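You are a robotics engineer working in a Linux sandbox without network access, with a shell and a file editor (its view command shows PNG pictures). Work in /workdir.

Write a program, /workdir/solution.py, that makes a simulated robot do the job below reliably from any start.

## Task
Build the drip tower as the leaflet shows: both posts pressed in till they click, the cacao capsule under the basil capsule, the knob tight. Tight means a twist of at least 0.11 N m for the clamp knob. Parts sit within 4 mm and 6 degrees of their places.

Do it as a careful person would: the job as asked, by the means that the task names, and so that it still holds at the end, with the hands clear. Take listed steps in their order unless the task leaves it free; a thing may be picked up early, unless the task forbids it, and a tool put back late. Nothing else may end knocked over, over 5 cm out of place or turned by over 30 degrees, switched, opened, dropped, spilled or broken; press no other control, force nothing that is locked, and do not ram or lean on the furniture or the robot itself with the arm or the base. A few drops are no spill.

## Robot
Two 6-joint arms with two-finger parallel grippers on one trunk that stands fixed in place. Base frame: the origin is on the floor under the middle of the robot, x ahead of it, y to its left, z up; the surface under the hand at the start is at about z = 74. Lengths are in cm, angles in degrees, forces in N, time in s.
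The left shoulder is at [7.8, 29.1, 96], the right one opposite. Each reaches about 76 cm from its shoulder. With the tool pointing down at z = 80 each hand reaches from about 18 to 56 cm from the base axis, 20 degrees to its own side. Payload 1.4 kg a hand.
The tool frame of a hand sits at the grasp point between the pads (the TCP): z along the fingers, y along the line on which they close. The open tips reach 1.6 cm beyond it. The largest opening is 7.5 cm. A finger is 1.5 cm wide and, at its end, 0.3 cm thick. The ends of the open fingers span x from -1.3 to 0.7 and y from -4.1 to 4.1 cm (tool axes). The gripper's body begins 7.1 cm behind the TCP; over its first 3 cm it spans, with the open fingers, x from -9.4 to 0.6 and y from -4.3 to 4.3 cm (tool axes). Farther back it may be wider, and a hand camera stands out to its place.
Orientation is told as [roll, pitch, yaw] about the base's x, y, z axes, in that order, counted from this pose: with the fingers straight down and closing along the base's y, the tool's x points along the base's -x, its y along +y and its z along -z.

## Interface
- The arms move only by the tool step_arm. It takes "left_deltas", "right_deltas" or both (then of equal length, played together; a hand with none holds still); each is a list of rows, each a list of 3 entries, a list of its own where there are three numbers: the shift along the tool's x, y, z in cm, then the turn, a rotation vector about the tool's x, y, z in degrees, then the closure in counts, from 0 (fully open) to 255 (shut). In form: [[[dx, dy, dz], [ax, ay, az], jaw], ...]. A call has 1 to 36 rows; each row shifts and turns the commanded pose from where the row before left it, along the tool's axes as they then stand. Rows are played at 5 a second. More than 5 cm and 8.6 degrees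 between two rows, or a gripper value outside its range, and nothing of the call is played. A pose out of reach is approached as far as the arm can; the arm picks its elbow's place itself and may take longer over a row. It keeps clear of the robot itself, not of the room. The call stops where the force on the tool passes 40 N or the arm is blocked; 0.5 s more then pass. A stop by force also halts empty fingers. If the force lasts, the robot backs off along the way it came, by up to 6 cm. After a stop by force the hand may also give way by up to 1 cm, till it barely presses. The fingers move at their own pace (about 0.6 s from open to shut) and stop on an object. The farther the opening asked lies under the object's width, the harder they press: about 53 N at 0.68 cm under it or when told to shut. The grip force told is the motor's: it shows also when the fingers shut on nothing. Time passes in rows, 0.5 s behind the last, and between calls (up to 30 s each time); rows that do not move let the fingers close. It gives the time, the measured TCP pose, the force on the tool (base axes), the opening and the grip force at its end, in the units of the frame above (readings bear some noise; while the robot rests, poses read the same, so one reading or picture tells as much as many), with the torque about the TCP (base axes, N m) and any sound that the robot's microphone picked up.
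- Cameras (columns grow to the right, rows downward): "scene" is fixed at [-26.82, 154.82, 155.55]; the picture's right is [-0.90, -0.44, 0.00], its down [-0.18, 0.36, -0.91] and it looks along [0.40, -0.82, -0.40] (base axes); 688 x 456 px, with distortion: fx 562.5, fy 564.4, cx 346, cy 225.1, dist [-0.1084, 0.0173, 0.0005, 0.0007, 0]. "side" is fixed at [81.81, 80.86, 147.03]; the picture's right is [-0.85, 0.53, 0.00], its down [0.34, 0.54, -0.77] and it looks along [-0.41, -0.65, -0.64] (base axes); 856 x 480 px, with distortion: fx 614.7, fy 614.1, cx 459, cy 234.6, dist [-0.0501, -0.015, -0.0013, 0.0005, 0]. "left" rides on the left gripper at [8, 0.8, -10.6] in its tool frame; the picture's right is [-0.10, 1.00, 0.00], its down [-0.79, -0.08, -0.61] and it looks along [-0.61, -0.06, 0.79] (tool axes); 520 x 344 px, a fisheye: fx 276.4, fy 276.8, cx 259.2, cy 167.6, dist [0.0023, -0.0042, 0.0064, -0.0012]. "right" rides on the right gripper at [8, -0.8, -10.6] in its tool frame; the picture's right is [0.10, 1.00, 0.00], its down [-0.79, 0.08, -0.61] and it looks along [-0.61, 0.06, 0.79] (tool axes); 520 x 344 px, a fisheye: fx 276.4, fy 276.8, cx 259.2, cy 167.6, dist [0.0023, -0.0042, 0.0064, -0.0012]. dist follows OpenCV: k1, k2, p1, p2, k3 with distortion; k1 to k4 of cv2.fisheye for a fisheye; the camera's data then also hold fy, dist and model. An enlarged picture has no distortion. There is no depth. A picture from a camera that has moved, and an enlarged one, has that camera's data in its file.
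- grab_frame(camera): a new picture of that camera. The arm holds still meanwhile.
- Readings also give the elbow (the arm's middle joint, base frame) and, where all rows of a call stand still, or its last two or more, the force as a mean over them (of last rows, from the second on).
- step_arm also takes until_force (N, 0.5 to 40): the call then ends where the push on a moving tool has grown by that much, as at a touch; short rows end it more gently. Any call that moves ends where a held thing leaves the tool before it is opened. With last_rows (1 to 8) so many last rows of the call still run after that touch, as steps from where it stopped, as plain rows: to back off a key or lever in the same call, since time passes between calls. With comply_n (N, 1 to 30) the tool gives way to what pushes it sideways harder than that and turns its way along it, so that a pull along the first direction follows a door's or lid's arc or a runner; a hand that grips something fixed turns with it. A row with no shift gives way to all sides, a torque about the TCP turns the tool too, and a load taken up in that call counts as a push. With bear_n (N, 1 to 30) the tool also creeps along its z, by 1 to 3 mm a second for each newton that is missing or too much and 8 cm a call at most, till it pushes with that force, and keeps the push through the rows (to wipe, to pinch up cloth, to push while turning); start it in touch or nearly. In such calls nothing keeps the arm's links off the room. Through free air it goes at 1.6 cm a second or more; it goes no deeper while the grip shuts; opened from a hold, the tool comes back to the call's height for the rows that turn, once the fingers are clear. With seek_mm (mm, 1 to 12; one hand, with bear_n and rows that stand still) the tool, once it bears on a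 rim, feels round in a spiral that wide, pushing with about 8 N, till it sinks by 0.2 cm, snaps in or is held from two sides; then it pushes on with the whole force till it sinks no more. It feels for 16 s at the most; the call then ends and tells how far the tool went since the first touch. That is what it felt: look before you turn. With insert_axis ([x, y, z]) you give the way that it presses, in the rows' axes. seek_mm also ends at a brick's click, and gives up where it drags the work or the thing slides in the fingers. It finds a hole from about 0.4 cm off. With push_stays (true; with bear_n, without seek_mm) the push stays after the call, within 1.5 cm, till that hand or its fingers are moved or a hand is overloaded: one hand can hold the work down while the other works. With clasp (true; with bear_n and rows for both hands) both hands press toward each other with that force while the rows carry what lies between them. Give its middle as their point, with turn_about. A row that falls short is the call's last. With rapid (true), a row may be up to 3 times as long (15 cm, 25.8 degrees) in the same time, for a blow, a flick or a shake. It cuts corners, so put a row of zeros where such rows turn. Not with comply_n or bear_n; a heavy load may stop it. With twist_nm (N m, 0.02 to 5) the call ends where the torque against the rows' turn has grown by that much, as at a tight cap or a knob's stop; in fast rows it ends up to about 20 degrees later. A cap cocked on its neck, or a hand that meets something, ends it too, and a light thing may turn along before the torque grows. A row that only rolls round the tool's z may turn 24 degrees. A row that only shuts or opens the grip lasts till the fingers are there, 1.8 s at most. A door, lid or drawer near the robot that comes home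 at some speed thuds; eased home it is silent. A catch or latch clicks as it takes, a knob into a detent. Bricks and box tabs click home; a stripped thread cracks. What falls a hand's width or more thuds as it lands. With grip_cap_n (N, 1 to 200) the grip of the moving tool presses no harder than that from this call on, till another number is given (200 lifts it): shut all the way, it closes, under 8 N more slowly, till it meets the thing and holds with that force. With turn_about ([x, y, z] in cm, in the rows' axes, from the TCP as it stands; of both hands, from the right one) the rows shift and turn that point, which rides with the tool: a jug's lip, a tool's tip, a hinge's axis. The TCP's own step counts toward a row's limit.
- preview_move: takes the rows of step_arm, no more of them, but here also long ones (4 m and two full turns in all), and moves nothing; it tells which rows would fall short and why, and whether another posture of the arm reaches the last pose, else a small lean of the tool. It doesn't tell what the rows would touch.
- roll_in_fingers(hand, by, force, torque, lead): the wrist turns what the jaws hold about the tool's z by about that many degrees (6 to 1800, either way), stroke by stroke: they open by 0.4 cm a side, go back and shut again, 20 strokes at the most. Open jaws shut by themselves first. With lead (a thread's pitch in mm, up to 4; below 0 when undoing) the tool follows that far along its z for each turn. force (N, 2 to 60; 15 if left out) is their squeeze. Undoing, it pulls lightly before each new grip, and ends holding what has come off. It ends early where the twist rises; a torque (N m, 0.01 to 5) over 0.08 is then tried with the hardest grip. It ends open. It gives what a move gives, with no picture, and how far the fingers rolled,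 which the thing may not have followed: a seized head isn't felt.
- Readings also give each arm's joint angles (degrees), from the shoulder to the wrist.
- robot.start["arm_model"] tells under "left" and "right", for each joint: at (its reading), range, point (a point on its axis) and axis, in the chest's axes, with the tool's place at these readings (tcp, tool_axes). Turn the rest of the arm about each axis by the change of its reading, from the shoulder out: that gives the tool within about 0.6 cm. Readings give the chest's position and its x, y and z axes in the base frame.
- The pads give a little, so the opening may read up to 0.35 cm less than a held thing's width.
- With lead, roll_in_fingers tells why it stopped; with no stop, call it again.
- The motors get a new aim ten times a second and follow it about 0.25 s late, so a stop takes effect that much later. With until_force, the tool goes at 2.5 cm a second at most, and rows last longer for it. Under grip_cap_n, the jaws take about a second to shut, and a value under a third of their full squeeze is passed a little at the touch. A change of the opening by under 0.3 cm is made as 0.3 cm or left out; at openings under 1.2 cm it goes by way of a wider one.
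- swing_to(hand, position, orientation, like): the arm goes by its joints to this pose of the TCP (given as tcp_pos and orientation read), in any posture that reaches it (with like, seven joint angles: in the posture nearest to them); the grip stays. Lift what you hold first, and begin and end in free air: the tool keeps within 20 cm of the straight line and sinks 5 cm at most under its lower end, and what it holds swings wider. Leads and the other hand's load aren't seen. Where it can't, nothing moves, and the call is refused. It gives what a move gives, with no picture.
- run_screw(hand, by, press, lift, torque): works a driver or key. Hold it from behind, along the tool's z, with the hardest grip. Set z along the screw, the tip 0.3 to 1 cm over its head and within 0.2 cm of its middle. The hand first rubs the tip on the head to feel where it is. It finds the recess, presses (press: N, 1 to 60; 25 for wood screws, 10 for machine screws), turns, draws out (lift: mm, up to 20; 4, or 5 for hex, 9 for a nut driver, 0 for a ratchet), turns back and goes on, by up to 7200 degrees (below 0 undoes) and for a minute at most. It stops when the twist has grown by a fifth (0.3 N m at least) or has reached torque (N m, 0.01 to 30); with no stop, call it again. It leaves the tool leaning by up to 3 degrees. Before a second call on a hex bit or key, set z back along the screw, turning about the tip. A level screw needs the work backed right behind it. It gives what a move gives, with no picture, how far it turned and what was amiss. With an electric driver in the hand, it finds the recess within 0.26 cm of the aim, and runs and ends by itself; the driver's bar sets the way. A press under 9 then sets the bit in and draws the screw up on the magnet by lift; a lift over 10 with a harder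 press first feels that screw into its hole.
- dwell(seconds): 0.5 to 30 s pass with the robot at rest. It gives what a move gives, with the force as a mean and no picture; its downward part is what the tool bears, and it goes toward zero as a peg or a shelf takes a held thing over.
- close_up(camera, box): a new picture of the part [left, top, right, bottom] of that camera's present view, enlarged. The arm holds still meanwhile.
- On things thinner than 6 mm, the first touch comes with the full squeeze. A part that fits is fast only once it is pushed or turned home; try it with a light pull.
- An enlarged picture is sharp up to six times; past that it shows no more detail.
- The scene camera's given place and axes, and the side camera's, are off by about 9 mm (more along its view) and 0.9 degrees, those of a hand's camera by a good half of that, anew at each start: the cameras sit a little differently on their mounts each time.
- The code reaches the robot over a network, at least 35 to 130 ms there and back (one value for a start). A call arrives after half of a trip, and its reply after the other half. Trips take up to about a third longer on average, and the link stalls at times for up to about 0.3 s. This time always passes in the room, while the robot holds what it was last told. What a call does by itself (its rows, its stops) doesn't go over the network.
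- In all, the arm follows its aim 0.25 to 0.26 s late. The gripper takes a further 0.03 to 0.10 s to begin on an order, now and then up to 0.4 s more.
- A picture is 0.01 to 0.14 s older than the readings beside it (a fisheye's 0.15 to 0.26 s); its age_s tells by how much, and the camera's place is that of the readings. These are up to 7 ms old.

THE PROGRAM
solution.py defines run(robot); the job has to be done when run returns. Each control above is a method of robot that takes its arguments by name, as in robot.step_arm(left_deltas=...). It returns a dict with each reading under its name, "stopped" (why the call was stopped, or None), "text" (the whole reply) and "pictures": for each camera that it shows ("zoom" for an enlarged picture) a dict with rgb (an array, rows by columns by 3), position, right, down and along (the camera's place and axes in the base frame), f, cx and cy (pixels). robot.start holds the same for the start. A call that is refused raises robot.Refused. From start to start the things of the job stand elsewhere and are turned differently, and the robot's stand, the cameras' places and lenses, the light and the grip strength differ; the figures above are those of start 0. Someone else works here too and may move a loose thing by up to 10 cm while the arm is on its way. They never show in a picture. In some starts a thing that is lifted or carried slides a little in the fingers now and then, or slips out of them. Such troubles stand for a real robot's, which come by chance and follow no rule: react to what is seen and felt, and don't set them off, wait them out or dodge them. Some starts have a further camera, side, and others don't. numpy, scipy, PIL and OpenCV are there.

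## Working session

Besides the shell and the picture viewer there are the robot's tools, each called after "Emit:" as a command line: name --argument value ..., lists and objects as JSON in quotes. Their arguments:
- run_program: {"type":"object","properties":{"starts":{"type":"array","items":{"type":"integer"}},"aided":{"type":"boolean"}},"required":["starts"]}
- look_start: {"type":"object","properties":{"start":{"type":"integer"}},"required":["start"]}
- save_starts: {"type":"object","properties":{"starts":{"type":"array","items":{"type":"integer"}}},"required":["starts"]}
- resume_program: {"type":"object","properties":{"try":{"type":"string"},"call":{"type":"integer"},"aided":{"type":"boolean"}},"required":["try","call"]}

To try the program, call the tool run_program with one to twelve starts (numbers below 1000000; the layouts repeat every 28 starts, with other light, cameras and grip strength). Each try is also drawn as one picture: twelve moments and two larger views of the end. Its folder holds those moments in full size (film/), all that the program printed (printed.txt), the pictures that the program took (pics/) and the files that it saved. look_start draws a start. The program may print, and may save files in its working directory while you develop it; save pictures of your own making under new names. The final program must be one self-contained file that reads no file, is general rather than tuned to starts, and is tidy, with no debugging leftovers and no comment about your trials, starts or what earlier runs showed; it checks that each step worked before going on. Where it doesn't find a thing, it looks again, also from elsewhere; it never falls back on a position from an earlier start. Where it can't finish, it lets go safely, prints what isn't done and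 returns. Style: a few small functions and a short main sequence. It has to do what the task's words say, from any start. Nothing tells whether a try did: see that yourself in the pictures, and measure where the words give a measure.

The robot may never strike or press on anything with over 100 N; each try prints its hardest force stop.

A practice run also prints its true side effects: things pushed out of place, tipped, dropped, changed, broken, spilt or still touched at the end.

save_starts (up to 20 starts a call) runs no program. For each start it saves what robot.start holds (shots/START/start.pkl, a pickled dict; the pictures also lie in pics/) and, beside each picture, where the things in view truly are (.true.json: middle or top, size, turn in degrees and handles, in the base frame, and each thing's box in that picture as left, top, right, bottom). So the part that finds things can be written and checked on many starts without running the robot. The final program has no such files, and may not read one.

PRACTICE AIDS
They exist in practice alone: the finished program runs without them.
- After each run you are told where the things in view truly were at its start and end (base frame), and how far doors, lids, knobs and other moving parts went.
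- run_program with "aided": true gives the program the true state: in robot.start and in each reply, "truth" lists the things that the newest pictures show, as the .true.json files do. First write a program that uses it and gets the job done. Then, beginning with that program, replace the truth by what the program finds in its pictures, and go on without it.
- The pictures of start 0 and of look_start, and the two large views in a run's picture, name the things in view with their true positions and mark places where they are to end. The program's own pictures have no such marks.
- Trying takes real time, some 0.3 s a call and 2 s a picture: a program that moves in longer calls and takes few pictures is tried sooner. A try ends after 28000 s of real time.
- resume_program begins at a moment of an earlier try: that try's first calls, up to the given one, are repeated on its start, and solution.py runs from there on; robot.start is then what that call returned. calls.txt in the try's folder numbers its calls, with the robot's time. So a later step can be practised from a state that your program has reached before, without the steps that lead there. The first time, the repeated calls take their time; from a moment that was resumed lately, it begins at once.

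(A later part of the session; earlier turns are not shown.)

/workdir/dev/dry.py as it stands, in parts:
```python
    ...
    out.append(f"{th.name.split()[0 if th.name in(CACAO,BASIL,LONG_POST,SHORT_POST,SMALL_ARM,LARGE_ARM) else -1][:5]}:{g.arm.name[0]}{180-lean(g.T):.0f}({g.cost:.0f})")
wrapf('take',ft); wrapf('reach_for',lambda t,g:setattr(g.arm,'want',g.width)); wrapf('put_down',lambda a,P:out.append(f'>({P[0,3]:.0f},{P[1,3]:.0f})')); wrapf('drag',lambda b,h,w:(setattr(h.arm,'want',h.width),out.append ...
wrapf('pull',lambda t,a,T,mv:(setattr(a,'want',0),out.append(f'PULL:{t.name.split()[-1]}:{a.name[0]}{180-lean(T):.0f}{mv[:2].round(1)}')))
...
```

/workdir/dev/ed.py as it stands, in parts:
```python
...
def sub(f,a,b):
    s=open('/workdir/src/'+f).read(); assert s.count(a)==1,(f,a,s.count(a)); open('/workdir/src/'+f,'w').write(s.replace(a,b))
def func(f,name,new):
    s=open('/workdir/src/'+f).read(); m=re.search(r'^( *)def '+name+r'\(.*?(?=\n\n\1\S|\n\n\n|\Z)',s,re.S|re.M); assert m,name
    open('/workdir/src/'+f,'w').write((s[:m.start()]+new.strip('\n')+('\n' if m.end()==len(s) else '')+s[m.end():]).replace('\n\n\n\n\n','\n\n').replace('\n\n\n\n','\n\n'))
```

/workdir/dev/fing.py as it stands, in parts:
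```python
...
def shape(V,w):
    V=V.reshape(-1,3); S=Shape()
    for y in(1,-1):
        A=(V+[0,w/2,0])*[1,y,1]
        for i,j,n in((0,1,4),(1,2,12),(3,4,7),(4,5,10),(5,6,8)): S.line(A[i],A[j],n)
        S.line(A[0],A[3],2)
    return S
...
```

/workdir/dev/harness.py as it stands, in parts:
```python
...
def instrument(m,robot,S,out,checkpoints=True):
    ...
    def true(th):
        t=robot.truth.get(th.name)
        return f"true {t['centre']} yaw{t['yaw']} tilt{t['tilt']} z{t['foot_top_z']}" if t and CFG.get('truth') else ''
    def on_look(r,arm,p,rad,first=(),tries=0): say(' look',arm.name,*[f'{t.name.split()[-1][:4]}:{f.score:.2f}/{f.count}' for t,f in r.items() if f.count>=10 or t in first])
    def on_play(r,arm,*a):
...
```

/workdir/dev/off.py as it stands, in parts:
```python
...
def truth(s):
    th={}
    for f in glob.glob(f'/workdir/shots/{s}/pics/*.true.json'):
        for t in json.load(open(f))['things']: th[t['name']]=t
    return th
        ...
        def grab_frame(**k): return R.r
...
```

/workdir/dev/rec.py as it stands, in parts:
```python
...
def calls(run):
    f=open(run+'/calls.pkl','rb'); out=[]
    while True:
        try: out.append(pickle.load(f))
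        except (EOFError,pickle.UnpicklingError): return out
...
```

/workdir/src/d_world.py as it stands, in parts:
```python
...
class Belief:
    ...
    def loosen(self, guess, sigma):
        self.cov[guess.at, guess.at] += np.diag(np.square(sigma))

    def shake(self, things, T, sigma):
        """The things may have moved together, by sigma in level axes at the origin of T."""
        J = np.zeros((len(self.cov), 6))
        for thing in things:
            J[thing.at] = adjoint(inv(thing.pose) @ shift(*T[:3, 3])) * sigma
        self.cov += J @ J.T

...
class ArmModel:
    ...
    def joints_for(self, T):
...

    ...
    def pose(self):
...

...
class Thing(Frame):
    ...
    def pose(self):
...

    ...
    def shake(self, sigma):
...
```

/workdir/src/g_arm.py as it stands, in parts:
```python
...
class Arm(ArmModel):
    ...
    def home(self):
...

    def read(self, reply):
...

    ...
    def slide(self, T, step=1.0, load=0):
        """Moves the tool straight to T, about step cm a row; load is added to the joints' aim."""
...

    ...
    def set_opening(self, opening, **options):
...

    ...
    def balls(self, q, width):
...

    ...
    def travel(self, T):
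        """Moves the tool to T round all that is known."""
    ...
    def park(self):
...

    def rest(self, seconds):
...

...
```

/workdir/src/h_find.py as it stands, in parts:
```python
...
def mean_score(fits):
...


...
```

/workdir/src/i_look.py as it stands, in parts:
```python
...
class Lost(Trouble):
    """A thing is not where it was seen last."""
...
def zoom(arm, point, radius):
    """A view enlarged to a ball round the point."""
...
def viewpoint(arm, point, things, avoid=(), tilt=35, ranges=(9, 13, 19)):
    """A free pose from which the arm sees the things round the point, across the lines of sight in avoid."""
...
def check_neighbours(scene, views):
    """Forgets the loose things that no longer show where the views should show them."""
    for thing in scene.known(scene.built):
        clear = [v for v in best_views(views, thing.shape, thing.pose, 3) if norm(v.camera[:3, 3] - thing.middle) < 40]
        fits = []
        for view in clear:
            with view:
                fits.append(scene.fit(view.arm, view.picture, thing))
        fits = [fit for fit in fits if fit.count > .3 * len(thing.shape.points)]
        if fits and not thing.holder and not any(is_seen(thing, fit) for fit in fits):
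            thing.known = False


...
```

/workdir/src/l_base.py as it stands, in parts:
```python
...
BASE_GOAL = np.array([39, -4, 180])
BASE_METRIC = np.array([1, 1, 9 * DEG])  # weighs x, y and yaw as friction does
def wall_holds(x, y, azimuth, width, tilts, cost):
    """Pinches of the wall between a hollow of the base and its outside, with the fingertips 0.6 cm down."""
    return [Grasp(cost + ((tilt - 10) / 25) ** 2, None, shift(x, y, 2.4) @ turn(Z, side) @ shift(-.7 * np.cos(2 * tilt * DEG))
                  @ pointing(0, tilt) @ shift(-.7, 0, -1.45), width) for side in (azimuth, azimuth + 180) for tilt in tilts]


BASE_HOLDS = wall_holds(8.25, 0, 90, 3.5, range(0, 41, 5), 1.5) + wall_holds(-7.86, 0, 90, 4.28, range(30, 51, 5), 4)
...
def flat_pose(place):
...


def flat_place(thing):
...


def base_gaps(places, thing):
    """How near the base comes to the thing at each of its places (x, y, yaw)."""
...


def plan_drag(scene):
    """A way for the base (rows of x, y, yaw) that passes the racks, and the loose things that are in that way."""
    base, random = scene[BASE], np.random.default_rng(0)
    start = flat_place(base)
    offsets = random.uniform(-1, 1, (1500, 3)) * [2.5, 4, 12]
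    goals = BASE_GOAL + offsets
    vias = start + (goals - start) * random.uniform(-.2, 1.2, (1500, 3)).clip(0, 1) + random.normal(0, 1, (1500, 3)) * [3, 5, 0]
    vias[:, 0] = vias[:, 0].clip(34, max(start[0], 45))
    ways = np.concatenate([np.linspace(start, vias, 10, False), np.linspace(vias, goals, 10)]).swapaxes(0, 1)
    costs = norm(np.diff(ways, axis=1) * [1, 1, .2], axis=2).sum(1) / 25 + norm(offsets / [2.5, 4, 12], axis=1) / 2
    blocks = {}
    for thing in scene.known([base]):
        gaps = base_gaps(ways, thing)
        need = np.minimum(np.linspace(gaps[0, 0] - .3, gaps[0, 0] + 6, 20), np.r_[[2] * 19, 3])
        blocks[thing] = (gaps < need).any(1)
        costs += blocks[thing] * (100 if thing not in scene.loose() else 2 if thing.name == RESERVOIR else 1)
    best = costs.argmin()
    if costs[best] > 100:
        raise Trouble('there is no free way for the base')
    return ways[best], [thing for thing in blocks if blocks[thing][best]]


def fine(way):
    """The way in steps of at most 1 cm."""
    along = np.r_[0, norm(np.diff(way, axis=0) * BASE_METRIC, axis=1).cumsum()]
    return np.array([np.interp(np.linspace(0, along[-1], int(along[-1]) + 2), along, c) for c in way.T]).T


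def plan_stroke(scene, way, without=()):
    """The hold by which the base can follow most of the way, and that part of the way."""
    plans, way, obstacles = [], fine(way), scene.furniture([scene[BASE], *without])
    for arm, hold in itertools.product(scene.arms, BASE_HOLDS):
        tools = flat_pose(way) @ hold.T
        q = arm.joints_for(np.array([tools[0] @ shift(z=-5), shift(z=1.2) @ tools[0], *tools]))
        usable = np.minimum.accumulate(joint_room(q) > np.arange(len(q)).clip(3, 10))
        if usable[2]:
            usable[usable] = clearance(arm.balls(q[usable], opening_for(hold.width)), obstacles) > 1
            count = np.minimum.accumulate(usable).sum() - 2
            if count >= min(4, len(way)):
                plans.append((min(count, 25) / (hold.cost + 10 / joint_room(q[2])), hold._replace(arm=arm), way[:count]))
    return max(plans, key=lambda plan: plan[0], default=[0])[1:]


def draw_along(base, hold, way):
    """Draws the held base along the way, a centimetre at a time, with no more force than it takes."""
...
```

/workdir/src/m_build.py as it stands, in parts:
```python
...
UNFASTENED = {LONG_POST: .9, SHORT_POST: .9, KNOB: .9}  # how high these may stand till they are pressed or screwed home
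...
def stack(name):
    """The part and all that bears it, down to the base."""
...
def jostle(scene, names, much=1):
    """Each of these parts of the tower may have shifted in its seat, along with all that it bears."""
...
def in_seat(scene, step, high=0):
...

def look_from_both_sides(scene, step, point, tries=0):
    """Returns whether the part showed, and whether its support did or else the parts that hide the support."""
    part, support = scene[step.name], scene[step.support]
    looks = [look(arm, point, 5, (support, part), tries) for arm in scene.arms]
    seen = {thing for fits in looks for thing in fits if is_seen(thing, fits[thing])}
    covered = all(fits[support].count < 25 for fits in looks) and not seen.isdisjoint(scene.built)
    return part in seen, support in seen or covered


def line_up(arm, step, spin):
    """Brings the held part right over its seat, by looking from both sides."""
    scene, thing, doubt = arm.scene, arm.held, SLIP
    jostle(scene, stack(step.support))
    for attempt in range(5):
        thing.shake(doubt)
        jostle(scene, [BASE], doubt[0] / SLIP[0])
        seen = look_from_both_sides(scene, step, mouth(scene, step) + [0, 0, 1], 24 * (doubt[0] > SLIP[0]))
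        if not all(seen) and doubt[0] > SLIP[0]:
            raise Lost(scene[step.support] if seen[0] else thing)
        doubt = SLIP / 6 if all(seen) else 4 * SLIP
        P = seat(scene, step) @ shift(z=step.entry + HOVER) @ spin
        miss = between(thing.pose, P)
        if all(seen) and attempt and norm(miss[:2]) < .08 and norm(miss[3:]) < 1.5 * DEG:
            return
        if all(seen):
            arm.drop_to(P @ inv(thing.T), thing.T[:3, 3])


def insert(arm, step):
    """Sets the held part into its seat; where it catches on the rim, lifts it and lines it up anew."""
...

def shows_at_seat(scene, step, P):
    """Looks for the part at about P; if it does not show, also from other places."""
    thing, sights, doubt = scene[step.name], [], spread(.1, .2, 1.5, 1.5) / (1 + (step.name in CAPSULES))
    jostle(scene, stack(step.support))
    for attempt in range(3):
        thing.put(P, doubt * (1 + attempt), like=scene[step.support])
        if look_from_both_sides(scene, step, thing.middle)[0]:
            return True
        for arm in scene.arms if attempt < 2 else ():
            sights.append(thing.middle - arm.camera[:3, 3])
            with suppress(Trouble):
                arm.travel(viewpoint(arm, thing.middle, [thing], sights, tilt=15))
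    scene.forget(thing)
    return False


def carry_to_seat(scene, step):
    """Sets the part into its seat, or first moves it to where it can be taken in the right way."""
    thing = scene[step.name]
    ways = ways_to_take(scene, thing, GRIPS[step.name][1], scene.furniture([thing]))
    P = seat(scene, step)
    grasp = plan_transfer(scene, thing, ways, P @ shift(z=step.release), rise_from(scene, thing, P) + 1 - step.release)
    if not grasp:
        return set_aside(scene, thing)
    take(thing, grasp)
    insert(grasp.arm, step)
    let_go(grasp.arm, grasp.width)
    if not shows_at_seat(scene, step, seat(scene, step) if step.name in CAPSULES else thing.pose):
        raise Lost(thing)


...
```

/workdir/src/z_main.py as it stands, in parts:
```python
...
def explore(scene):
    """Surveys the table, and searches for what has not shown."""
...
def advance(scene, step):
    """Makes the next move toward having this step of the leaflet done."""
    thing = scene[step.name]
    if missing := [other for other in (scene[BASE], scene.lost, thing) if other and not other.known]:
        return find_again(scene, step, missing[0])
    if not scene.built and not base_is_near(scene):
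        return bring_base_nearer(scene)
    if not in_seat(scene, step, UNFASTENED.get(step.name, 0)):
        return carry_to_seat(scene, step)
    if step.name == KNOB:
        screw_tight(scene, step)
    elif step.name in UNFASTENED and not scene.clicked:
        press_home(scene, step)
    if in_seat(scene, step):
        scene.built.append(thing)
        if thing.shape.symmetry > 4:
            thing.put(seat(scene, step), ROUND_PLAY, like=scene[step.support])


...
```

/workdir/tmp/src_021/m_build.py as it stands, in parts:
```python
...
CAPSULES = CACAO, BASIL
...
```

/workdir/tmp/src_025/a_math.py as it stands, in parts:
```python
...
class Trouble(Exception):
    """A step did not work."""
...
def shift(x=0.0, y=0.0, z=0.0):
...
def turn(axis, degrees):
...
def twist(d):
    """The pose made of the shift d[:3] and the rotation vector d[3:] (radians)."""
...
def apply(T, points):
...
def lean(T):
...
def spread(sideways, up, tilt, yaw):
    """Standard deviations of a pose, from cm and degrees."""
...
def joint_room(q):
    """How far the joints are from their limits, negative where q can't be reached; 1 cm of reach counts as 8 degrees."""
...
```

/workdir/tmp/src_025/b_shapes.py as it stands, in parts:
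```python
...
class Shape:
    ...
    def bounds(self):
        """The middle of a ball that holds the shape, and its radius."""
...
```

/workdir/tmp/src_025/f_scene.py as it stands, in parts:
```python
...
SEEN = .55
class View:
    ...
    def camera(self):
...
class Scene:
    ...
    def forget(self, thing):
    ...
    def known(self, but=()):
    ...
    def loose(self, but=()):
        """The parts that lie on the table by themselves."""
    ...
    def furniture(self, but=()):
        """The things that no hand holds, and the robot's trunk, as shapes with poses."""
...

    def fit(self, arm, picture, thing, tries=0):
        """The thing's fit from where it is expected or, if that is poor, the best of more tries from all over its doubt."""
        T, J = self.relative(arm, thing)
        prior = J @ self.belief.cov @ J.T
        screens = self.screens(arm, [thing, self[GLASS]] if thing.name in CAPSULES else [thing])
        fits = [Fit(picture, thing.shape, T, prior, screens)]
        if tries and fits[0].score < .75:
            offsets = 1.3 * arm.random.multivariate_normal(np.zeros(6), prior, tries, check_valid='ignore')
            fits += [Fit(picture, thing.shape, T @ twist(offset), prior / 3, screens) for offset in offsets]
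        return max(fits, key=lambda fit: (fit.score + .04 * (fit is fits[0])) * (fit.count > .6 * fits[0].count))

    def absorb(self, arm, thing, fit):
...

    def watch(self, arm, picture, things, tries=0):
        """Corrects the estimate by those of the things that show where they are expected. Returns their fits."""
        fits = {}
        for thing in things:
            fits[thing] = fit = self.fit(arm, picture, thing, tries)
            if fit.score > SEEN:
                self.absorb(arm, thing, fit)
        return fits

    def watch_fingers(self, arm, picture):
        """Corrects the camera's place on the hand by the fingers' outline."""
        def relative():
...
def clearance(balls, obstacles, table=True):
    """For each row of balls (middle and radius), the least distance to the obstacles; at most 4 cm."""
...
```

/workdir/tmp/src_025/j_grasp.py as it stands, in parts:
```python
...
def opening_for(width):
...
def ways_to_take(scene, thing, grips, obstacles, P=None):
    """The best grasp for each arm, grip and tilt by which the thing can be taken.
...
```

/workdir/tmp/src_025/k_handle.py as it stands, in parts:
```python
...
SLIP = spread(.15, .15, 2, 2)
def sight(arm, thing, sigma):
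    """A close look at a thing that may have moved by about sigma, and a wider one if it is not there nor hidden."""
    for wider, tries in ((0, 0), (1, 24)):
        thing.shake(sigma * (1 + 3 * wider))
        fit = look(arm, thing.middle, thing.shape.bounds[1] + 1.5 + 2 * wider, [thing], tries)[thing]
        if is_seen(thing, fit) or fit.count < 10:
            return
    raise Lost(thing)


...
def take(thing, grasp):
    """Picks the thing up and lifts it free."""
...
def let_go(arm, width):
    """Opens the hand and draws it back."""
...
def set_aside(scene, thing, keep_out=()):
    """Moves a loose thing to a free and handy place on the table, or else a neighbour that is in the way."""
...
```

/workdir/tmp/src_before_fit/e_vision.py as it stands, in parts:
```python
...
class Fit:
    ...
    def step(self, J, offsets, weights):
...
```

```bash
cd /workdir/dev; W=170 ./lg 026_start38 213 280 | grep -vE "look|advance"; cat > t36.py <<'E'
import sys; sys.path.insert(0,'/workdir/dev')
import rec,re,glob
run=glob.glob('../runs/'+sys.argv[1]+'*')[0]; L=rec.calls(run); side=sys.argv[4]
for i in range(int(sys.argv[2]),int(sys.argv[3])+1):
    k,a,r=L[i]; rows=a.get(side+'_deltas',[])
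    print(i,k,len(rows),rows[-1][2] if rows else '',a.get('grip_cap_n',''),r.get(side+'_tcp_pos'),r.get(side+'_orientation'),'w',r.get(side+'_gripper_width'),'f',r.get(side+'_finger_force'),r.get(side+'_wrist_force'),(r.get('stopped') or '')[:40])
E
python t36.py 026_start38 217 226 left; python t36.py 026_start38 180 186 left; grep -l "left the tool" ../runs/*/log.txt | while read f; do grep -B3 "left the tool" $f | grep -E "insert|put_down|take|line_up" | sed "s|^|$(echo $f | cut -d/ -f3) |"; done
```

```text
 213 drag tower base left tilt35 cost2.0
 218 push [.11 .43 .25 -.84 -.59 .69] F [-8.8, 3.3, 5.8] w 3.87 z 78.07 
 221 push [-.27 -.35 .25 -.45 -.84 -2.06] F [-7.8, 5.2, 3.3] w 2.82 z 78.13 foot [61.27 -.22 74.07] lean 1.2
 222 push [-.08 -.44 .52 -.14 .04 .1] F [4.5, 1.5, 2.6] w 2.84 z 78.44 foot [61.48 -.08 74.37] lean .2
 223 !! Stopped stopped in row 4 (left hand): the held thing left the tool; the commanded pose is now the measured one
 224 let_go left 2.80
 229 base [61.15 -.22] 99 wanted [61. -3.11 165.74] 
 230 drag tower base left tilt35 cost2.0
 235 push [-.01 .44 .33 -.74 -.8 .74] F [-2.0, .8, 5.7] w 3.89 z 78.06 
 238 push [-.08 -.29 .2 -.07 -.13 -1.79] F [-3.4, 3.7, 3.2] w 2.82 z 78.21 foot [61.35 -.35 74.19] lean 1.0
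 239 push [-.08 -.45 .66 -.13 .17 .4] F [-2.6, 4.3, 4.7] w 2.77 z 78.58 foot [61.56 -.05 74.47] lean .4
 240 !! Stopped stopped in row 4 (left hand): the held thing left the tool; the commanded pose is now the measured one
 241 let_go left 2.80
 246 base [61.11 -.24] 99 wanted [61.15 -3.08 166.08] 
 247 drag tower base left tilt35 cost2.0
 252 push [.04 .37 .31 -.41 -.79 .65] F [-9.5, 2.9, 6.5] w 3.89 z 78.08 
 255 push [-.19 -.27 .23 -.39 -.43 -2.11] F [-2.2, 3.0, 3.4] w 2.82 z 78.17 foot [61.28 -.29 74.13] lean 1.0
 256 push [-.14 -.44 .51 -.15 -.07 -.52] F [-4.2, 4.9, 3.2] w 2.82 z 78.42 foot [61.5 -.1 74.35] lean .2
 257 !! Stopped stopped in row 4 (left hand): the held thing left the tool; the commanded pose is now the measured one
 258 let_go left 2.80
 263 base [61.17 -.24] 99 wanted [61.11 -3.08 165.98] 
 264 drag tower base left tilt30 cost1.6
 269 push [-.04 .43 .44 -.27 -.59 .29] F [5.9, -1.5, 5.6] w 3.89 z 78.18 
 272 push [-.23 -.6 .16 -.22 -.73 -3.6] F [-2.3, 3.0, 2.7] w 2.86 z 78.16 foot [61.3 -.1 74.12] lean 1.7
 273 !! Stopped stopped in row 8 (left hand): the held thing left the tool; the commanded pose is now the measured one
 274 let_go left 2.80
 279 base [61.17 -.25] 99 wanted [37.64 -1.03 177.6] 
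 280 drag tower base left tilt30 cost1.6
217 step_arm 6 122  [54.67, 3.13, 78.9] [-2.7, -36.0, -81.1] w 3.89 f 0.1 [-8.6, 4.0, 1.6] 
218 step_arm 15 122  [54.58, 3.29, 77.9] [-2.8, -34.4, -80.7] w 3.87 f 0.0 [-8.8, 3.3, 5.8] 
219 step_arm 2 255 20 [54.81, 3.29, 77.92] [-2.1, -34.5, -81.3] w 2.84 f 16.8 [-2.8, 2.6, 5.0] 
220 step_arm 2 255 60 [54.79, 3.28, 77.89] [-2.0, -34.7, -81.5] w 2.79 f 56.7 [-7.2, 2.3, 5.3] 
221 step_arm 9 255  [54.71, 2.86, 77.92] [-1.0, -33.7, -78.0] w 2.82 f 57.7 [-7.8, 5.2, 3.3] 
222 step_arm 8 255  [54.72, 2.51, 78.21] [-2.1, -34.4, -71.4] w 2.84 f 57.8 [4.5, 1.5, 2.6] 
223 step_arm 4 255  [54.83, 0.89, 78.75] [-1.8, -35.9, -66.3] w 0.0 f 43.2 [0.7, -0.7, 0.3] stopped in row 4 (left hand): the held t
224 step_arm 1 255  [54.83, 0.9, 78.73] [-1.8, -35.9, -66.3] w 0.0 f 42.8 [1.6, -0.5, 0.3] 
225 step_arm 1 255  [54.82, 0.89, 78.72] [-1.9, -35.9, -66.3] w 0.0 f 43.1 [-0.2, 0.3, 0.0] 
226 step_arm 2 102  [54.61, 0.99, 78.52] [-2.5, -35.6, -65.8] w 4.51 f 0.1 [1.1, -0.8, 0.3] 
180 step_arm 15 255  [63.45, 9.27, 77.83] [-0.7, -37.8, -7.2] w 3.5 f 56.9 [0.9, 1.5, 4.6] 
181 step_arm 18 255  [62.68, 9.21, 78.0] [-0.7, -37.0, -4.1] w 3.5 f 55.4 [4.4, -0.2, 3.3] 
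182 step_arm 18 255  [62.0, 9.14, 77.95] [-0.4, -36.4, -0.8] w 3.5 f 56.6 [-5.1, 3.0, 3.4] 
183 step_arm 20 255  [61.38, 9.01, 78.01] [0.6, -37.1, 1.5] w 3.5 f 55.7 [-2.6, 1.4, 2.1] 
184 step_arm 22 255  [60.74, 8.88, 78.09] [1.5, -37.1, 3.6] w 3.48 f 54.9 [-5.4, 4.3, 4.0] 
185 step_arm 24 255  [59.91, 8.11, 78.59] [0.8, -38.2, 6.9] w 0.0 f 41.6 [1.3, 0.2, -0.3] stopped in row 19 (left hand): the held 
186 step_arm 1 255  [59.74, 8.11, 78.52] [0.8, -37.7, 6.8] w 0.0 f 42.3 [0.3, 0.4, -0.4] 
023_start33  988   take large ring arm right tilt40 cost3.6
025_start20  197    put_down left
025_start20  603   insert left infusion glass
026_start46  317   take small ring arm right tilt15 cost4.2
026_start63 1147   insert left rum reservoir
```

```bash
cd /workdir/dev; export OMP_NUM_THREADS=1 OPENBLAS_NUM_THREADS=1; python - <<'E'
from ed import *
sub('l_base.py','''def plan_drag(scene):''','''def wear(ways, holds):
    """How much each cm of the ways loosens each of the holds. A slanted pinch bears little twist."""
    moves, tools = np.gradient(ways, axis=-2), np.array([hold.T for hold in holds])
    moves = apply(turn(Z, -ways[..., 2]), (moves / norm(moves * BASE_METRIC, axis=-1, keepdims=True))[..., None, :])[..., 0, :]
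    torques = moves @ [tools[:, Y, 3], -tools[:, X, 3], np.full(len(holds), BASE_METRIC[2] ** 2 / DEG)]
    slants = np.clip((160 - lean(tools)) / 10, 0, 1)
    return .8 * slants + (torques / [hold.width for hold in holds] / (4 - 3.2 * slants)) ** 4


def plan_drag(scene):''')
func('l_base.py','plan_drag','''
def plan_drag(scene):
    """A way for the base (rows of x, y, yaw) that passes the racks, and the loose things that are in that way."""
    base, random = scene[BASE], np.random.default_rng(0)
    holds = [hold for hold in BASE_HOLDS if any(joint_room(arm.joints_for(base.pose @ hold.T)) > 6 for arm in scene.arms)]
    start, offsets = flat_place(base), random.uniform(-1, 1, (2500, 3)) * [2.5, 4, 12]
    goals = BASE_GOAL + offsets
    vias = start + (goals - start) * random.uniform(-.2, 1.2, goals.shape).clip(0, 1) + random.normal(0, [3, 5, 20], goals.shape)
    vias[:, 0] = vias[:, 0].clip(34, max(start[0], 45))
    ways = np.concatenate([np.linspace(start, vias, 10, False), np.linspace(vias, goals, 10)]).swapaxes(0, 1)
    steps = norm(np.gradient(ways, axis=1) * BASE_METRIC, axis=2)
    early = steps * np.exp(-steps.cumsum(1) / 8) / 8
    costs = steps.sum(1) / 22 + norm(offsets / [2.5, 4, 12], axis=1) / 2
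    costs += (early[..., None] * wear(ways, holds or BASE_HOLDS) ** .5).sum(1).min(1)
    blocks = {}
    for thing in scene.known([base]):
        gaps = base_gaps(ways, thing)
        need = np.minimum(np.linspace(gaps[0, 0] - .3, gaps[0, 0] + 6, 20), np.r_[[2] * 19, 3])
        blocks[thing] = (gaps < need).any(1)
        costs += blocks[thing] * (100 if thing not in scene.loose() else 3 if thing.name in (RESERVOIR, GLASS) else 1)
    best = costs.argmin()
    if costs[best] > 100:
        raise Trouble('there is no free way for the base')
    return ways[best], [thing for thing in blocks if blocks[thing][best]]
''')
func('l_base.py','plan_stroke','''
def plan_stroke(scene, way, without=()):
    """The hold by which the base can follow most of the way, and that part of the way."""
    plans, way, obstacles = [], fine(way), scene.furniture([scene[BASE], *without])
    for arm, (hold, worn) in itertools.product(scene.arms, zip(BASE_HOLDS, wear(way, BASE_HOLDS).cumsum(0).T)):
        tools = flat_pose(way[:max(np.sum(worn < 14), 5)]) @ hold.T
        q = arm.joints_for(np.array([tools[0] @ shift(z=-5), shift(z=1.2) @ tools[0], *tools]))
        usable = np.minimum.accumulate(joint_room(q) > np.arange(len(q)).clip(3, 10))
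        if usable[2]:
            usable[usable] = clearance(arm.balls(q[usable], opening_for(hold.width)), obstacles) > 1
            count = np.minimum.accumulate(usable).sum() - 2
            if count >= min(4, len(way)):
                cost = hold.cost + 10 / joint_room(q[2]) + worn[count - 1] / count
                plans.append((min(count, 25) / cost, hold._replace(arm=arm), way[:count]))
    return max(plans, key=lambda plan: plan[0], default=[0])[1:]
''')
sub('l_base.py',"tilt in tilts]","tilt in tilts]")
func('f_scene.py','watch','''
    def watch(self, arm, picture, things, tries=0):
        """Corrects the estimate by the things that show where they are expected, the clearest first. Returns their fits."""
        fits = {thing: self.fit(arm, picture, thing, tries * (thing is things[0] or thing is things[1])) for thing in things}
        for rank, thing in enumerate(sorted(things, key=lambda thing: -fits[thing].score ** 4 * fits[thing].count)):
            if rank and fits[thing].count >= 10:
                fits[thing] = self.fit(arm, picture, thing, tries)
            if fits[thing].score > SEEN + 2.5 / max(fits[thing].count, 1):
                self.absorb(arm, thing, fits[thing])
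        return fits
''')
E
grep -n "watch(" ../src/*.py; sed -i "s/drag:{h.arm.name\[0\]}{180-lean(h.T):.0f}w{h.width}x{len(w)}/drag:{h.arm.name[0]}{180-lean(h.T):.0f}w{h.width}x{len(w)}{w[-1].round()}/" dry.py
```

```text
../src/f_scene.py:116:    def watch(self, arm, picture, things, tries=0):
../src/h_find.py:144:            fits += scene.watch(view.arm, view.picture, things).values()
../src/i_look.py:27:        fits = scene.watch(arm, picture, first, tries) | scene.watch(arm, picture, near)
```

```bash
cd /workdir/dev; export OMP_NUM_THREADS=1 OPENBLAS_NUM_THREADS=1; python - <<'E'
from ed import *
func('f_scene.py','watch','''
    def watch(self, arm, picture, things, doubtful=()):
        """Corrects the estimate by the things that show where they are expected, the clearest first. Returns their fits."""
        fits = {thing: self.fit(arm, picture, thing, thing in doubtful) for thing in things}
        for rank, thing in enumerate(sorted(things, key=lambda thing: -fits[thing].score ** 4 * fits[thing].count)):
            if rank and fits[thing].count >= 10:
                fits[thing] = self.fit(arm, picture, thing, thing in doubtful)
            if fits[thing].score > SEEN + 2.5 / max(fits[thing].count, 1):
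                self.absorb(arm, thing, fits[thing])
        return fits
''')
sub('f_scene.py','''    def fit(self, arm, picture, thing, tries=0):
        """The thing's fit from where it is expected or, if that is poor, the best of more tries from all over its doubt."""''','''    def fit(self, arm, picture, thing, thorough=False):
        """The thing's fit from where it is expected. A thorough one, if poor, is tried from all over its doubt."""''')
sub('f_scene.py',"if tries and fits[0].score < .75:","if thorough and fits[0].score < .75:")
sub('f_scene.py',"prior, tries, check_valid","prior, 24, check_valid")
func('i_look.py','look','''
def look(arm, point, radius, things, thorough=False):
    """Corrects the estimate by a close look at the things and whatever else is round the point. Returns the fits."""
    scene, picture = arm.scene, zoom(arm, point, radius).picture
    near = [thing for thing in scene.known(things) if norm(thing.middle - point) < radius + thing.shape.bounds[1] + 3]
    for _ in range(2):
        fits = scene.watch(arm, picture, things + near, things * thorough)
        if mean_score(fits.values()) > SEEN:
            break
        scene.belief.loosen(arm.wobble, 4 * arm.WOBBLE)
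    return fits
''')
sub('k_handle.py','''    for wider, tries in ((0, 0), (1, 24)):
        thing.shake(sigma * (1 + 3 * wider))
        fit = look(arm, thing.middle, thing.shape.bounds[1] + 1.5 + 2 * wider, [thing], tries)[thing]''','''    for wider in (False, True):
        thing.shake(sigma * (1 + 3 * wider))
        fit = look(arm, thing.middle, thing.shape.bounds[1] + 1.5 + 2 * wider, [thing], wider)[thing]''')
sub('m_build.py',"def look_from_both_sides(scene, step, point, tries=0):","def look_from_both_sides(scene, step, point, thorough=False):")
sub('m_build.py',"look(arm, point, 5, (support, part), tries)","look(arm, point, 5, [support, part], thorough)")
sub('m_build.py',"24 * (doubt[0] > SLIP[0]))","bool(doubt[0] > SLIP[0]))")
sub('m_build.py',"jostle(scene, [BASE], doubt[0] / SLIP[0])","jostle(scene, stack(step.support), doubt[0] / SLIP[0])")
sub('m_build.py',"""    jostle(scene, stack(step.support))
    for attempt in range(5):""","""    for attempt in range(5):""")
func('m_build.py','shows_at_seat','''
def shows_at_seat(scene, step, P):
    """Looks for the part at about P; if it does not show in its seat, also from other places."""
    thing, support, sights = scene[step.name], scene[step.support], []
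    place, doubt = inv(support.pose) @ P, spread(.1, .2, 1.5, 1.5) / (1 + (step.name in CAPSULES))
    for attempt in (1, 2, 3):
        jostle(scene, stack(step.support), attempt)
        thing.put(support.pose @ place, attempt * doubt, like=support)
        if look_from_both_sides(scene, step, thing.middle)[0] and (attempt == 3 or stands_in_seat(scene, step)):
            return True
        for arm in scene.arms if attempt < 3 else ():
            sights.append(thing.middle - arm.camera[:3, 3])
            with suppress(Trouble):
                arm.travel(viewpoint(arm, thing.middle, [thing], sights, tilt=15))
    scene.forget(thing)
    return False
''')
sub('m_build.py','''def look_from_both_sides(''','''def stands_in_seat(scene, step):
    """Whether the part is in its seat, but for being pressed or screwed home."""
    return in_seat(scene, step, UNFASTENED.get(step.name, 0))


def look_from_both_sides(''')
sub('z_main.py',"if not in_seat(scene, step, UNFASTENED.get(step.name, 0)):","if not stands_in_seat(scene, step):")
sub('m_build.py','''    if not grasp:
        return set_aside(scene, thing)
''','''    if not ways and norm((thing.pose - P)[:3, 3]) < 1.5:
        raise Lost(thing)
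    if not grasp:
        return set_aside(scene, thing)
''')
sub('i_look.py',"    for thing in scene.known(scene.built):\n        clear","    for thing in scene.known([scene[BASE], *scene.built]):\n        clear")
s=open('harness.py').read()
s=s.replace("def on_look(r,arm,p,rad,first=(),tries=0)","def on_look(r,arm,p,rad,first=(),*x)")
open('harness.py','w').write(s)
E
(python dry.py 7 0 1 2 3 4 5 6 8 9 > ../tmp/d1.txt 2>&1 &  python dry.py 10 11 12 13 14 15 16 17 18 19 > ../tmp/d2.txt 2>&1; wait); cat ../tmp/d1.txt ../tmp/d2.txt | sed -E 's/flask:[lr][0-9]+\([0-9]+\) funne.*needl:[lr][0-9]+\([0-9]+\)$/.../; s/ +/ /g; s/\. ?/,/g'
```

```text
7 22s basil:r10(1) >(34,-20) small:l10(5) >(45,43) filte:l20(1) >(43,19) drag:l50w4,28x15[ 58,7,314,] drag:l30w2,8x12[ 50,3,281,] drag:r15w2,8x23[ 39,-3,179,] ,,,
0 17s small:r15(1) >(48,-29) large:r20(4) >(45,-44) drag:l10w2,8x24[ 39,-4,182,] ,,,
1 16s small:r15(1) >(42,-38) large:r15(2) >(51,-17) drag:l15w2,8x15[ 39,-4,181,] ,,,
2 18s small:r15(1) >(42,-26) drag:r20w2,8x24[ 39,-4,182,] ,,,
3 17s sprea:r20(1) >(37,-23) drag:r10w2,8x19[ 40,-2,180,] ,,,
4 16s small:r10(2) >(45,-41) drag:l15w2,8x20[ 39,-3,185,] ,,,
5 12s drag:l15w2,8x23[ 40,-4,177,] ,,,
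6 20s knob:r15(1) >(43,-38) flask:r15(1) >(34,-44) drag:l10w2,8x17[ 40,-1,176,] ,,,
8 15s flask:l15(1) >(34,13) filte:r20(1) >(43,-17) drag:r20w2,8x19[ 39,-3,178,] ,,,
9 15s basil:r20(1) >(43,-20) drag:l0w2,8x18[ 38,-1,174,] ,,,
10 21s flask:r20(1) >(34,13) small:r10(2) >(42,-38) drag:r35w5,08x14[54,-3,60,] drag:r25w2,8x16[ 46,-5,131,] drag:l15w2,8x13[ 39,-3,179,] ,,,
11 24s sprea:l20(1) >(52,25) small:r10(2) >(48,-35) drag:l15w2,8x19[ 42,3,215,] drag:r10w2,8x11[ 38,-2,185,] ,,,
12 17s flask:l15(1) >(43,43) large:r10(3) >(48,-38) drag:l10w2,8x30[ 39,-2,184,] ,,,
13 15s filte:l20(1) >(40,46) drag:l10w2,8x23[ 39,-4,179,] ,,,
14 16s large:r5(2) >(45,-38) drag:r20w2,8x20[ 39,-4,181,] ,,,
15 13s lid:l15(1) >(40,22) drag:l10w2,8x22[ 41,-0,172,] ,,,
16 19s small:r20(2) >(45,-20) large:r15(2) >(57,-32) drag:l10w2,8x26[ 35,-2,204,] drag:r5w2,8x8[ 37,-3,185,] ,,,
17 17s drag:l15w2,8x19[ 40,0,208,] drag:r10w2,8x9[ 40,-2,182,] ,,,
18 14s cacao:l15(1) >(40,13) drag:r15w2,8x20[ 39,-3,179,] ,,,
19 19s drag:r5w2,8x24[ 39,-4,182,] ,,,
```

```bash
cd /workdir/dev; export OMP_NUM_THREADS=1; python t36.py 026_start63 1616 1622 right; K=0.8 C=3 python view.py 026_start63 1612 1613 1616
```

```text
1616 close_up 0   None None w None f None None 
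1617 step_arm 5 3  [34.08, 6.0, 79.76] [-1.7, -32.9, 84.9] w 7.49 f 0.1 [-2.4, -1.5, 2.0] 
1618 step_arm 6 3  [34.19, 6.87, 78.49] [-1.2, -32.9, 83.7] w 7.49 f 0.1 [-0.7, -1.8, 0.2] 
1619 step_arm 2 255 20 [33.36, 7.61, 81.19] [3.4, -35.8, 81.6] w 7.06 f 0.0 [-3.6, -2.6, 2.4] stopped in row 1 (right hand): the force
1620 dwell 0   [33.37, 7.6, 81.2] [3.4, -35.9, 81.6] w 7.06 f 0.1 [-1.2, -0.7, 2.7] 
1621 dwell 0   [33.36, 7.6, 81.19] [3.4, -35.9, 81.6] w 7.06 f 0.0 [-0.5, -1.2, 2.2] 
1622 step_arm 1 255  [33.52, 7.61, 81.17] [2.3, -35.7, 82.5] w 5.15 f 0.1 [2.7, 2.3, 0.8] 
```

View /workdir/tmp/a.png

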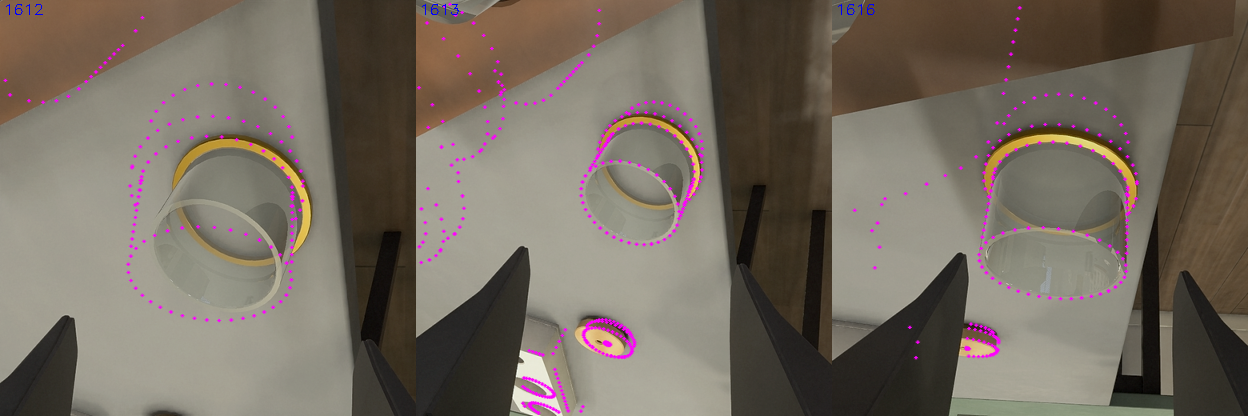

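```bash
cd /workdir/dev; cat rec.py | head -40; cat > x_drop.py <<'E'
import os
say=m.say; say('cwd',os.getcwd())
explore(sc)
def tru(name):
    robot.grab_frame(camera='scene'); t=robot.truth.get(name); say('truth',robot.last.get('t'),t['centre'],t['tilt'],t['foot_top_z']); return t
def tp(t): return shift(*t['centre'][:2],t['foot_top_z'][0])@turn(Z,t['yaw'])
G=tp(tru(BASE))@inv(sc[BASE].T)
def follow(th):
    t=tru(th.name); c=apply(inv(G),np.array(t['centre'])); th.put(shift(*c)@shift(z=-th.shape.bounds[0][2]),spread(.3,.2,3,0)); return t
for name in (RESERVOIR,GLASS):
  try:
    th=sc[name]; g=ways_to_take(sc,th,GRIPS[name][1],sc.furniture([th]))[0]; arm=g.arm
    take(th,g); arm.slide(shift(z=1.5)@arm.pose)
    th.put(th.pose,np.zeros(6)); arm.set_opening(7.5); arm.slide(shift(z=8)@arm.pose,2)
    for i in range(5): t=follow(th); arm.rest(4)
    if t['foot_top_z'][0]>73.5: say('not sunk'); continue
    follow(th); g=ways_to_take(sc,th,GRIPS[name][1][-1:],sc.furniture([th]))[0]; arm=g.arm
    arm.opening=7.5; arm.travel(th.pose@g.T@shift(z=-STAND_OFF))
    for back in (2.5,1,0):
        follow(th); look(arm,th.middle,6,[th]); say('est',apply(G,th.middle),lean(th.pose)); arm.aim(shift(*th.middle)@shift(z=-th.shape.bounds[0][2])@g.T@shift(z=-back),1)
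    arm.set_opening(0,grip_cap_n=20); say('gripped',arm.width,arm.squeeze,robot.last[arm.name+'_wrist_force']); tru(name)
    arm.set_opening(0,grip_cap_n=40); say('gripped',arm.width,arm.squeeze,robot.last[arm.name+'_wrist_force']); tru(name)
    T=arm.pose
    for up in np.arange(.7,8,.7):
        arm.slide(shift(z=up)@T,.4); say(f'up {up:.1f}',arm.pose[:3,3]-T[:3,3],arm.width,robot.last[arm.name+'_wrist_force']); t=tru(name)
        if t['foot_top_z'][0]>75: break
    th.put(th.pose,np.zeros(6),holder=arm); 
    arm.slide(shift(z=-(t['foot_top_z'][0]-74.1))@arm.pose,.4); let_go(arm,arm.width); tru(name); arm.rest(5); tru(name); arm.park()
  except Exception as e:
    say('ERR',repr(e)); tru(name)
    for a in sc.arms:
        with suppress(Trouble):
            a.set_opening(7.5); a.slide(shift(z=8)@a.pose,2)
    th.put(th.pose,np.zeros(6))
E
echo '{"truth":1,"extra":"x_drop.py"}' > cfg.json
```

```text
"""dev: recorder / replayer of robot replies"""
import pickle, cv2, numpy as np, time, os
def pack(r):
    r=dict(r)
    if r.get('pictures'): r['pictures']={k:{**p,'rgb':cv2.imencode('.png',p['rgb'],[cv2.IMWRITE_PNG_COMPRESSION,1])[1]} for k,p in r['pictures'].items()}
    return r
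def unpack(r):
    r=dict(r)
    if r.get('pictures'): r['pictures']={k:{**p,'rgb':cv2.imdecode(p['rgb'],1)} for k,p in r['pictures'].items()}
    return r
class Recorder:
    def __init__(s,robot,path='calls.pkl'):
        s.robot,s.start,s.Refused,s.n,s.last=robot,robot.start,robot.Refused,0,robot.start; s.f=open(path,'wb'); pickle.dump(('start',{},pack(robot.start)),s.f); s.truth={}; s.note(robot.start)
    def note(s,r):
        for t in r.get('truth') or []: s.truth[t['name']]=t
    def __getattr__(s,name):
        if name.startswith('_'): raise AttributeError(name)
        def call(**kw):
            r=getattr(s.robot,name)(**kw); s.n+=1; s.last=r; s.note(r); pickle.dump((name,kw,pack(r)),s.f); s.f.flush(); return r
        return call
def calls(run):
    f=open(run+'/calls.pkl','rb'); out=[]
    while True:
        try: out.append(pickle.load(f))
        except (EOFError,pickle.UnpicklingError): return out
class End(BaseException): pass
class Replay:
    class Refused(Exception): pass
    def __init__(s,run,n=0,stop=10**9):
        s.log=calls(run); s.start=s.last=unpack(s.log[0][2]); s.n=n; s.stop=min(stop,len(s.log)-1); s.truth={}; s.note(s.start)
    note=Recorder.note
    def __getattr__(s,name):
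        if name.startswith('_'): raise AttributeError(name)
        def call(**kw):
            if s.n>=s.stop: raise End('end')
            s.n+=1; k,a,r=s.log[s.n]
            if k!=name: raise End(f'diverged at {s.n}: {k} recorded, {name} asked')
            s.last=unpack(r); s.note(r); return s.last
        return call
```

Emit:
run_program --starts '[27,36,38,44]' --aided true

```text
start 27: the program ran to its end; ended at 264 s after 216 calls; force stops 1, the hardest at 197 N; side effects: none; picture: runs/027_start27/film.png
truly, at the start (base frame, cm): tower base middle [38.5, -2.5, 75.5], turned 152.0 degrees; small flask middle [34.2, 14.1, 77.2], turned -145.0 degrees; drip funnel middle [56.9, 18.1, 79.1], turned -85.0 degrees; small ring arm middle [31.9, -24.5, 74.8], turned 65.0 degrees; large ring arm middle [57.4, -3.7, 74.8], turned 91.0 degrees; infusion glass middle [62.2, 42.7, 77.4], turned -59.0 degrees; stem filter middle [44.5, 14.3, 77.6], turned -91.0 degrees; cacao capsule middle [49.3, -49.4, 75.1], turned -72.0 degrees; basil capsule middle [68.0, -29.6, 75.1], turned -135.0 degrees; drip spreader middle [38.4, 46.3, 74.8], turned -91.0 degrees; rum reservoir middle [42.0, 33.0, 77.7], turned 57.0 degrees; reservoir lid middle [27.8, 28.9, 74.8], turned 131.0 degrees; valve needle middle [49.0, -33.3, 78.5], turned -78.0 degrees; long post middle [46.2, -20.5, 84.0], turned -78.0 degrees; short post middle [47.6, -26.8, 83.0], turned -78.0 degrees; clamp knob middle [46.4, -40.6, 75.3], turned 140.0 degrees
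truly, at the end (base frame, cm): tower base middle [38.5, -2.5, 75.5], turned 152.0 degrees; small flask middle [34.2, 14.1, 77.2], turned -145.0 degrees; drip funnel middle [56.9, 18.1, 79.1], turned -85.0 degrees; small ring arm middle [31.9, -24.5, 74.8], turned 65.0 degrees; large ring arm middle [57.4, -3.7, 74.8], turned 91.0 degrees; infusion glass middle [67.7, 46.8, 77.0], turned 8.0 degrees; stem filter middle [44.5, 14.3, 77.6], turned -91.0 degrees; cacao capsule middle [49.3, -49.4, 75.1], turned -72.0 degrees; basil capsule middle [68.0, -29.6, 75.1], turned -135.0 degrees; drip spreader middle [38.4, 46.3, 74.8], turned -91.0 degrees; rum reservoir middle [85.8, 37.6, 77.2], turned 166.0 degrees; reservoir lid middle [27.8, 28.9, 74.8], turned 131.0 degrees; valve needle middle [49.0, -33.3, 78.5], turned -78.0 degrees; long post middle [46.2, -20.5, 84.0], turned -78.0 degrees; short post middle [47.6, -26.8, 83.0], turned -78.0 degrees; clamp knob middle [46.4, -40.6, 75.3], turned 140.0 degrees
finished
0 built; calls 216 wall 378 cpu 98 MB 345

start 36: the program ran to its end; ended at 214 s after 167 calls; force stops 1, the hardest at 495 N; side effects: none; picture: runs/027_start36/film.png
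truly, at the start (base frame, cm): tower base middle [56.4, -2.9, 75.5], turned -180.0 degrees; small flask middle [33.2, 7.8, 77.2], turned 162.0 degrees; drip funnel middle [59.3, 10.4, 79.1], turned -82.0 degrees; small ring arm middle [31.4, -18.7, 74.8], turned 98.0 degrees; large ring arm middle [45.3, -28.9, 74.8], turned 162.0 degrees; infusion glass middle [41.6, 29.2, 77.4], turned -125.0 degrees; stem filter middle [38.6, -4.7, 77.6], turned -45.0 degrees; cacao capsule middle [67.5, -19.3, 75.1], turned -169.0 degrees; basil capsule middle [39.8, -43.7, 75.1], turned -144.0 degrees; drip spreader middle [46.0, 9.9, 74.8], turned -157.0 degrees; rum reservoir middle [54.3, 41.4, 77.7], turned -37.0 degrees; reservoir lid middle [43.1, 18.8, 74.8], turned 151.0 degrees; valve needle middle [58.2, -37.6, 78.5], turned -90.0 degrees; long post middle [58.2, -24.5, 84.0], turned -90.0 degrees; short post middle [58.2, -31.0, 83.0], turned -90.0 degrees; clamp knob middle [50.8, -18.1, 75.3], turned -56.0 degrees
truly, at the end (base frame, cm): tower base middle [56.4, -2.9, 75.5], turned -180.0 degrees; small flask middle [33.2, 7.8, 77.2], turned 162.0 degrees; drip funnel middle [59.3, 10.4, 79.1], turned -82.0 degrees; small ring arm middle [31.4, -18.7, 74.8], turned 98.0 degrees; large ring arm middle [45.3, -28.9, 74.8], turned 162.0 degrees; infusion glass middle [69.3, 14.6, 77.0], turned 133.0 degrees; stem filter middle [38.6, -4.7, 77.6], turned -45.0 degrees; cacao capsule middle [67.5, -19.3, 75.1], turned -169.0 degrees; basil capsule middle [39.8, -43.7, 75.1], turned -144.0 degrees; drip spreader middle [46.0, 9.9, 74.8], turned -157.0 degrees; rum reservoir middle [53.3, 41.2, 77.7], turned -37.0 degrees; reservoir lid middle [43.1, 18.8, 74.8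], turned 151.0 degrees; valve needle middle [58.2, -37.6, 78.5], turned -90.0 degrees; long post middle [58.2, -24.5, 84.0], turned -90.0 degrees; short post middle [58.2, -31.0, 83.0], turned -90.0 degrees; clamp knob middle [50.8, -18.1, 75.3], turned -56.0 degrees
finished
0 built; calls 167 wall 320 cpu 92 MB 326

start 38: the program ran to its end; ended at 248 s after 203 calls; force stops 1, the hardest at 358 N; side effects: none; picture: runs/027_start38/film.png
truly, at the start (base frame, cm): tower base middle [63.1, 3.7, 75.5], turned 22.0 degrees; small flask middle [42.6, -1.7, 77.2], turned -8.0 degrees; drip funnel middle [59.1, 20.1, 79.1], turned -95.0 degrees; small ring arm middle [43.7, -16.5, 74.8], turned 111.0 degrees; large ring arm middle [57.8, -25.8, 74.8], turned -91.0 degrees; infusion glass middle [49.7, 41.1, 77.4], turned 86.0 degrees; stem filter middle [42.3, 29.8, 77.6], turned 9.0 degrees; cacao capsule middle [47.3, -45.2, 75.1], turned 6.0 degrees; basil capsule middle [39.0, -31.7, 75.1], turned -15.0 degrees; drip spreader middle [45.1, 10.9, 74.8], turned -154.0 degrees; rum reservoir middle [44.0, 20.7, 77.7], turned -79.0 degrees; reservoir lid middle [70.9, 22.2, 74.8], turned -42.0 degrees; valve needle middle [67.8, -33.1, 78.5], turned -111.0 degrees; long post middle [72.4, -20.9, 84.0], turned -111.0 degrees; short post middle [70.1, -27.0, 83.0], turned -111.0 degrees; clamp knob middle [48.2, -35.4, 75.3], turned 97.0 degrees
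truly, at the end (base frame, cm): tower base middle [63.1, 3.7, 75.5], turned 22.0 degrees; small flask middle [42.6, -1.7, 77.2], turned -8.0 degrees; drip funnel middle [59.1, 20.1, 79.1], turned -95.0 degrees; small ring arm middle [43.5, -16.6, 74.8], turned 112.0 degrees; large ring arm middle [57.9, -27.2, 74.8], turned -88.0 degrees; infusion glass middle [38.6, 40.7, 77.0], turned 84.0 degrees; stem filter middle [42.3, 29.8, 77.6], turned 9.0 degrees; cacao capsule middle [47.3, -45.2, 75.1], turned 6.0 degrees; basil capsule middle [39.0, -31.7, 75.1], turned -15.0 degrees; drip spreader middle [58.2, -16.8, 74.8], turned -168.0 degrees; rum reservoir middle [48.1, -17.5, 77.3], turned -156.0 degrees; reservoir lid middle [70.9, 22.2, 74.8], turned -42.0 degrees; valve needle middle [67.8, -33.1, 78.5], turned -111.0 degrees; long post middle [72.4, -20.9, 84.0], turned -111.0 degrees; short post middle [70.1, -27.0, 83.0], turned -111.0 degrees; clamp knob middle [48.2, -35.4, 75.3], turned 97.0 degrees
finished
0 built; calls 203 wall 326 cpu 63 MB 328

start 44: the program ran to its end; ended at 189 s after 147 calls; force stops 0; side effects: none; picture: runs/027_start44/film.png
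truly, at the start (base frame, cm): tower base middle [46.9, 14.9, 75.5], turned -85.0 degrees; small flask middle [28.9, 10.3, 77.2], turned 117.0 degrees; drip funnel middle [50.0, 37.0, 79.1], turned -94.0 degrees; small ring arm middle [30.6, -13.6, 74.8], turned -91.0 degrees; large ring arm middle [42.4, -5.8, 74.8], turned 108.0 degrees; infusion glass middle [61.7, 31.0, 77.4], turned -25.0 degrees; stem filter middle [21.8, 40.2, 77.6], turned 145.0 degrees; cacao capsule middle [61.2, 5.1, 75.1], turned -7.0 degrees; basil capsule middle [36.0, -33.2, 75.1], turned -88.0 degrees; drip spreader middle [35.9, 54.8, 74.8], turned -169.0 degrees; rum reservoir middle [31.9, 43.0, 77.7], turned -63.0 degrees; reservoir lid middle [30.0, 32.3, 74.8], turned -92.0 degrees; valve needle middle [54.1, -17.6, 78.5], turned -87.0 degrees; long post middle [53.3, -4.5, 84.0], turned -87.0 degrees; short post middle [53.7, -11.0, 83.0], turned -87.0 degrees; clamp knob middle [26.9, -28.5, 75.3], turned -28.0 degrees
truly, at the end (base frame, cm): 
finished
0 built; calls 147 wall 279 cpu 70 MB 329
```

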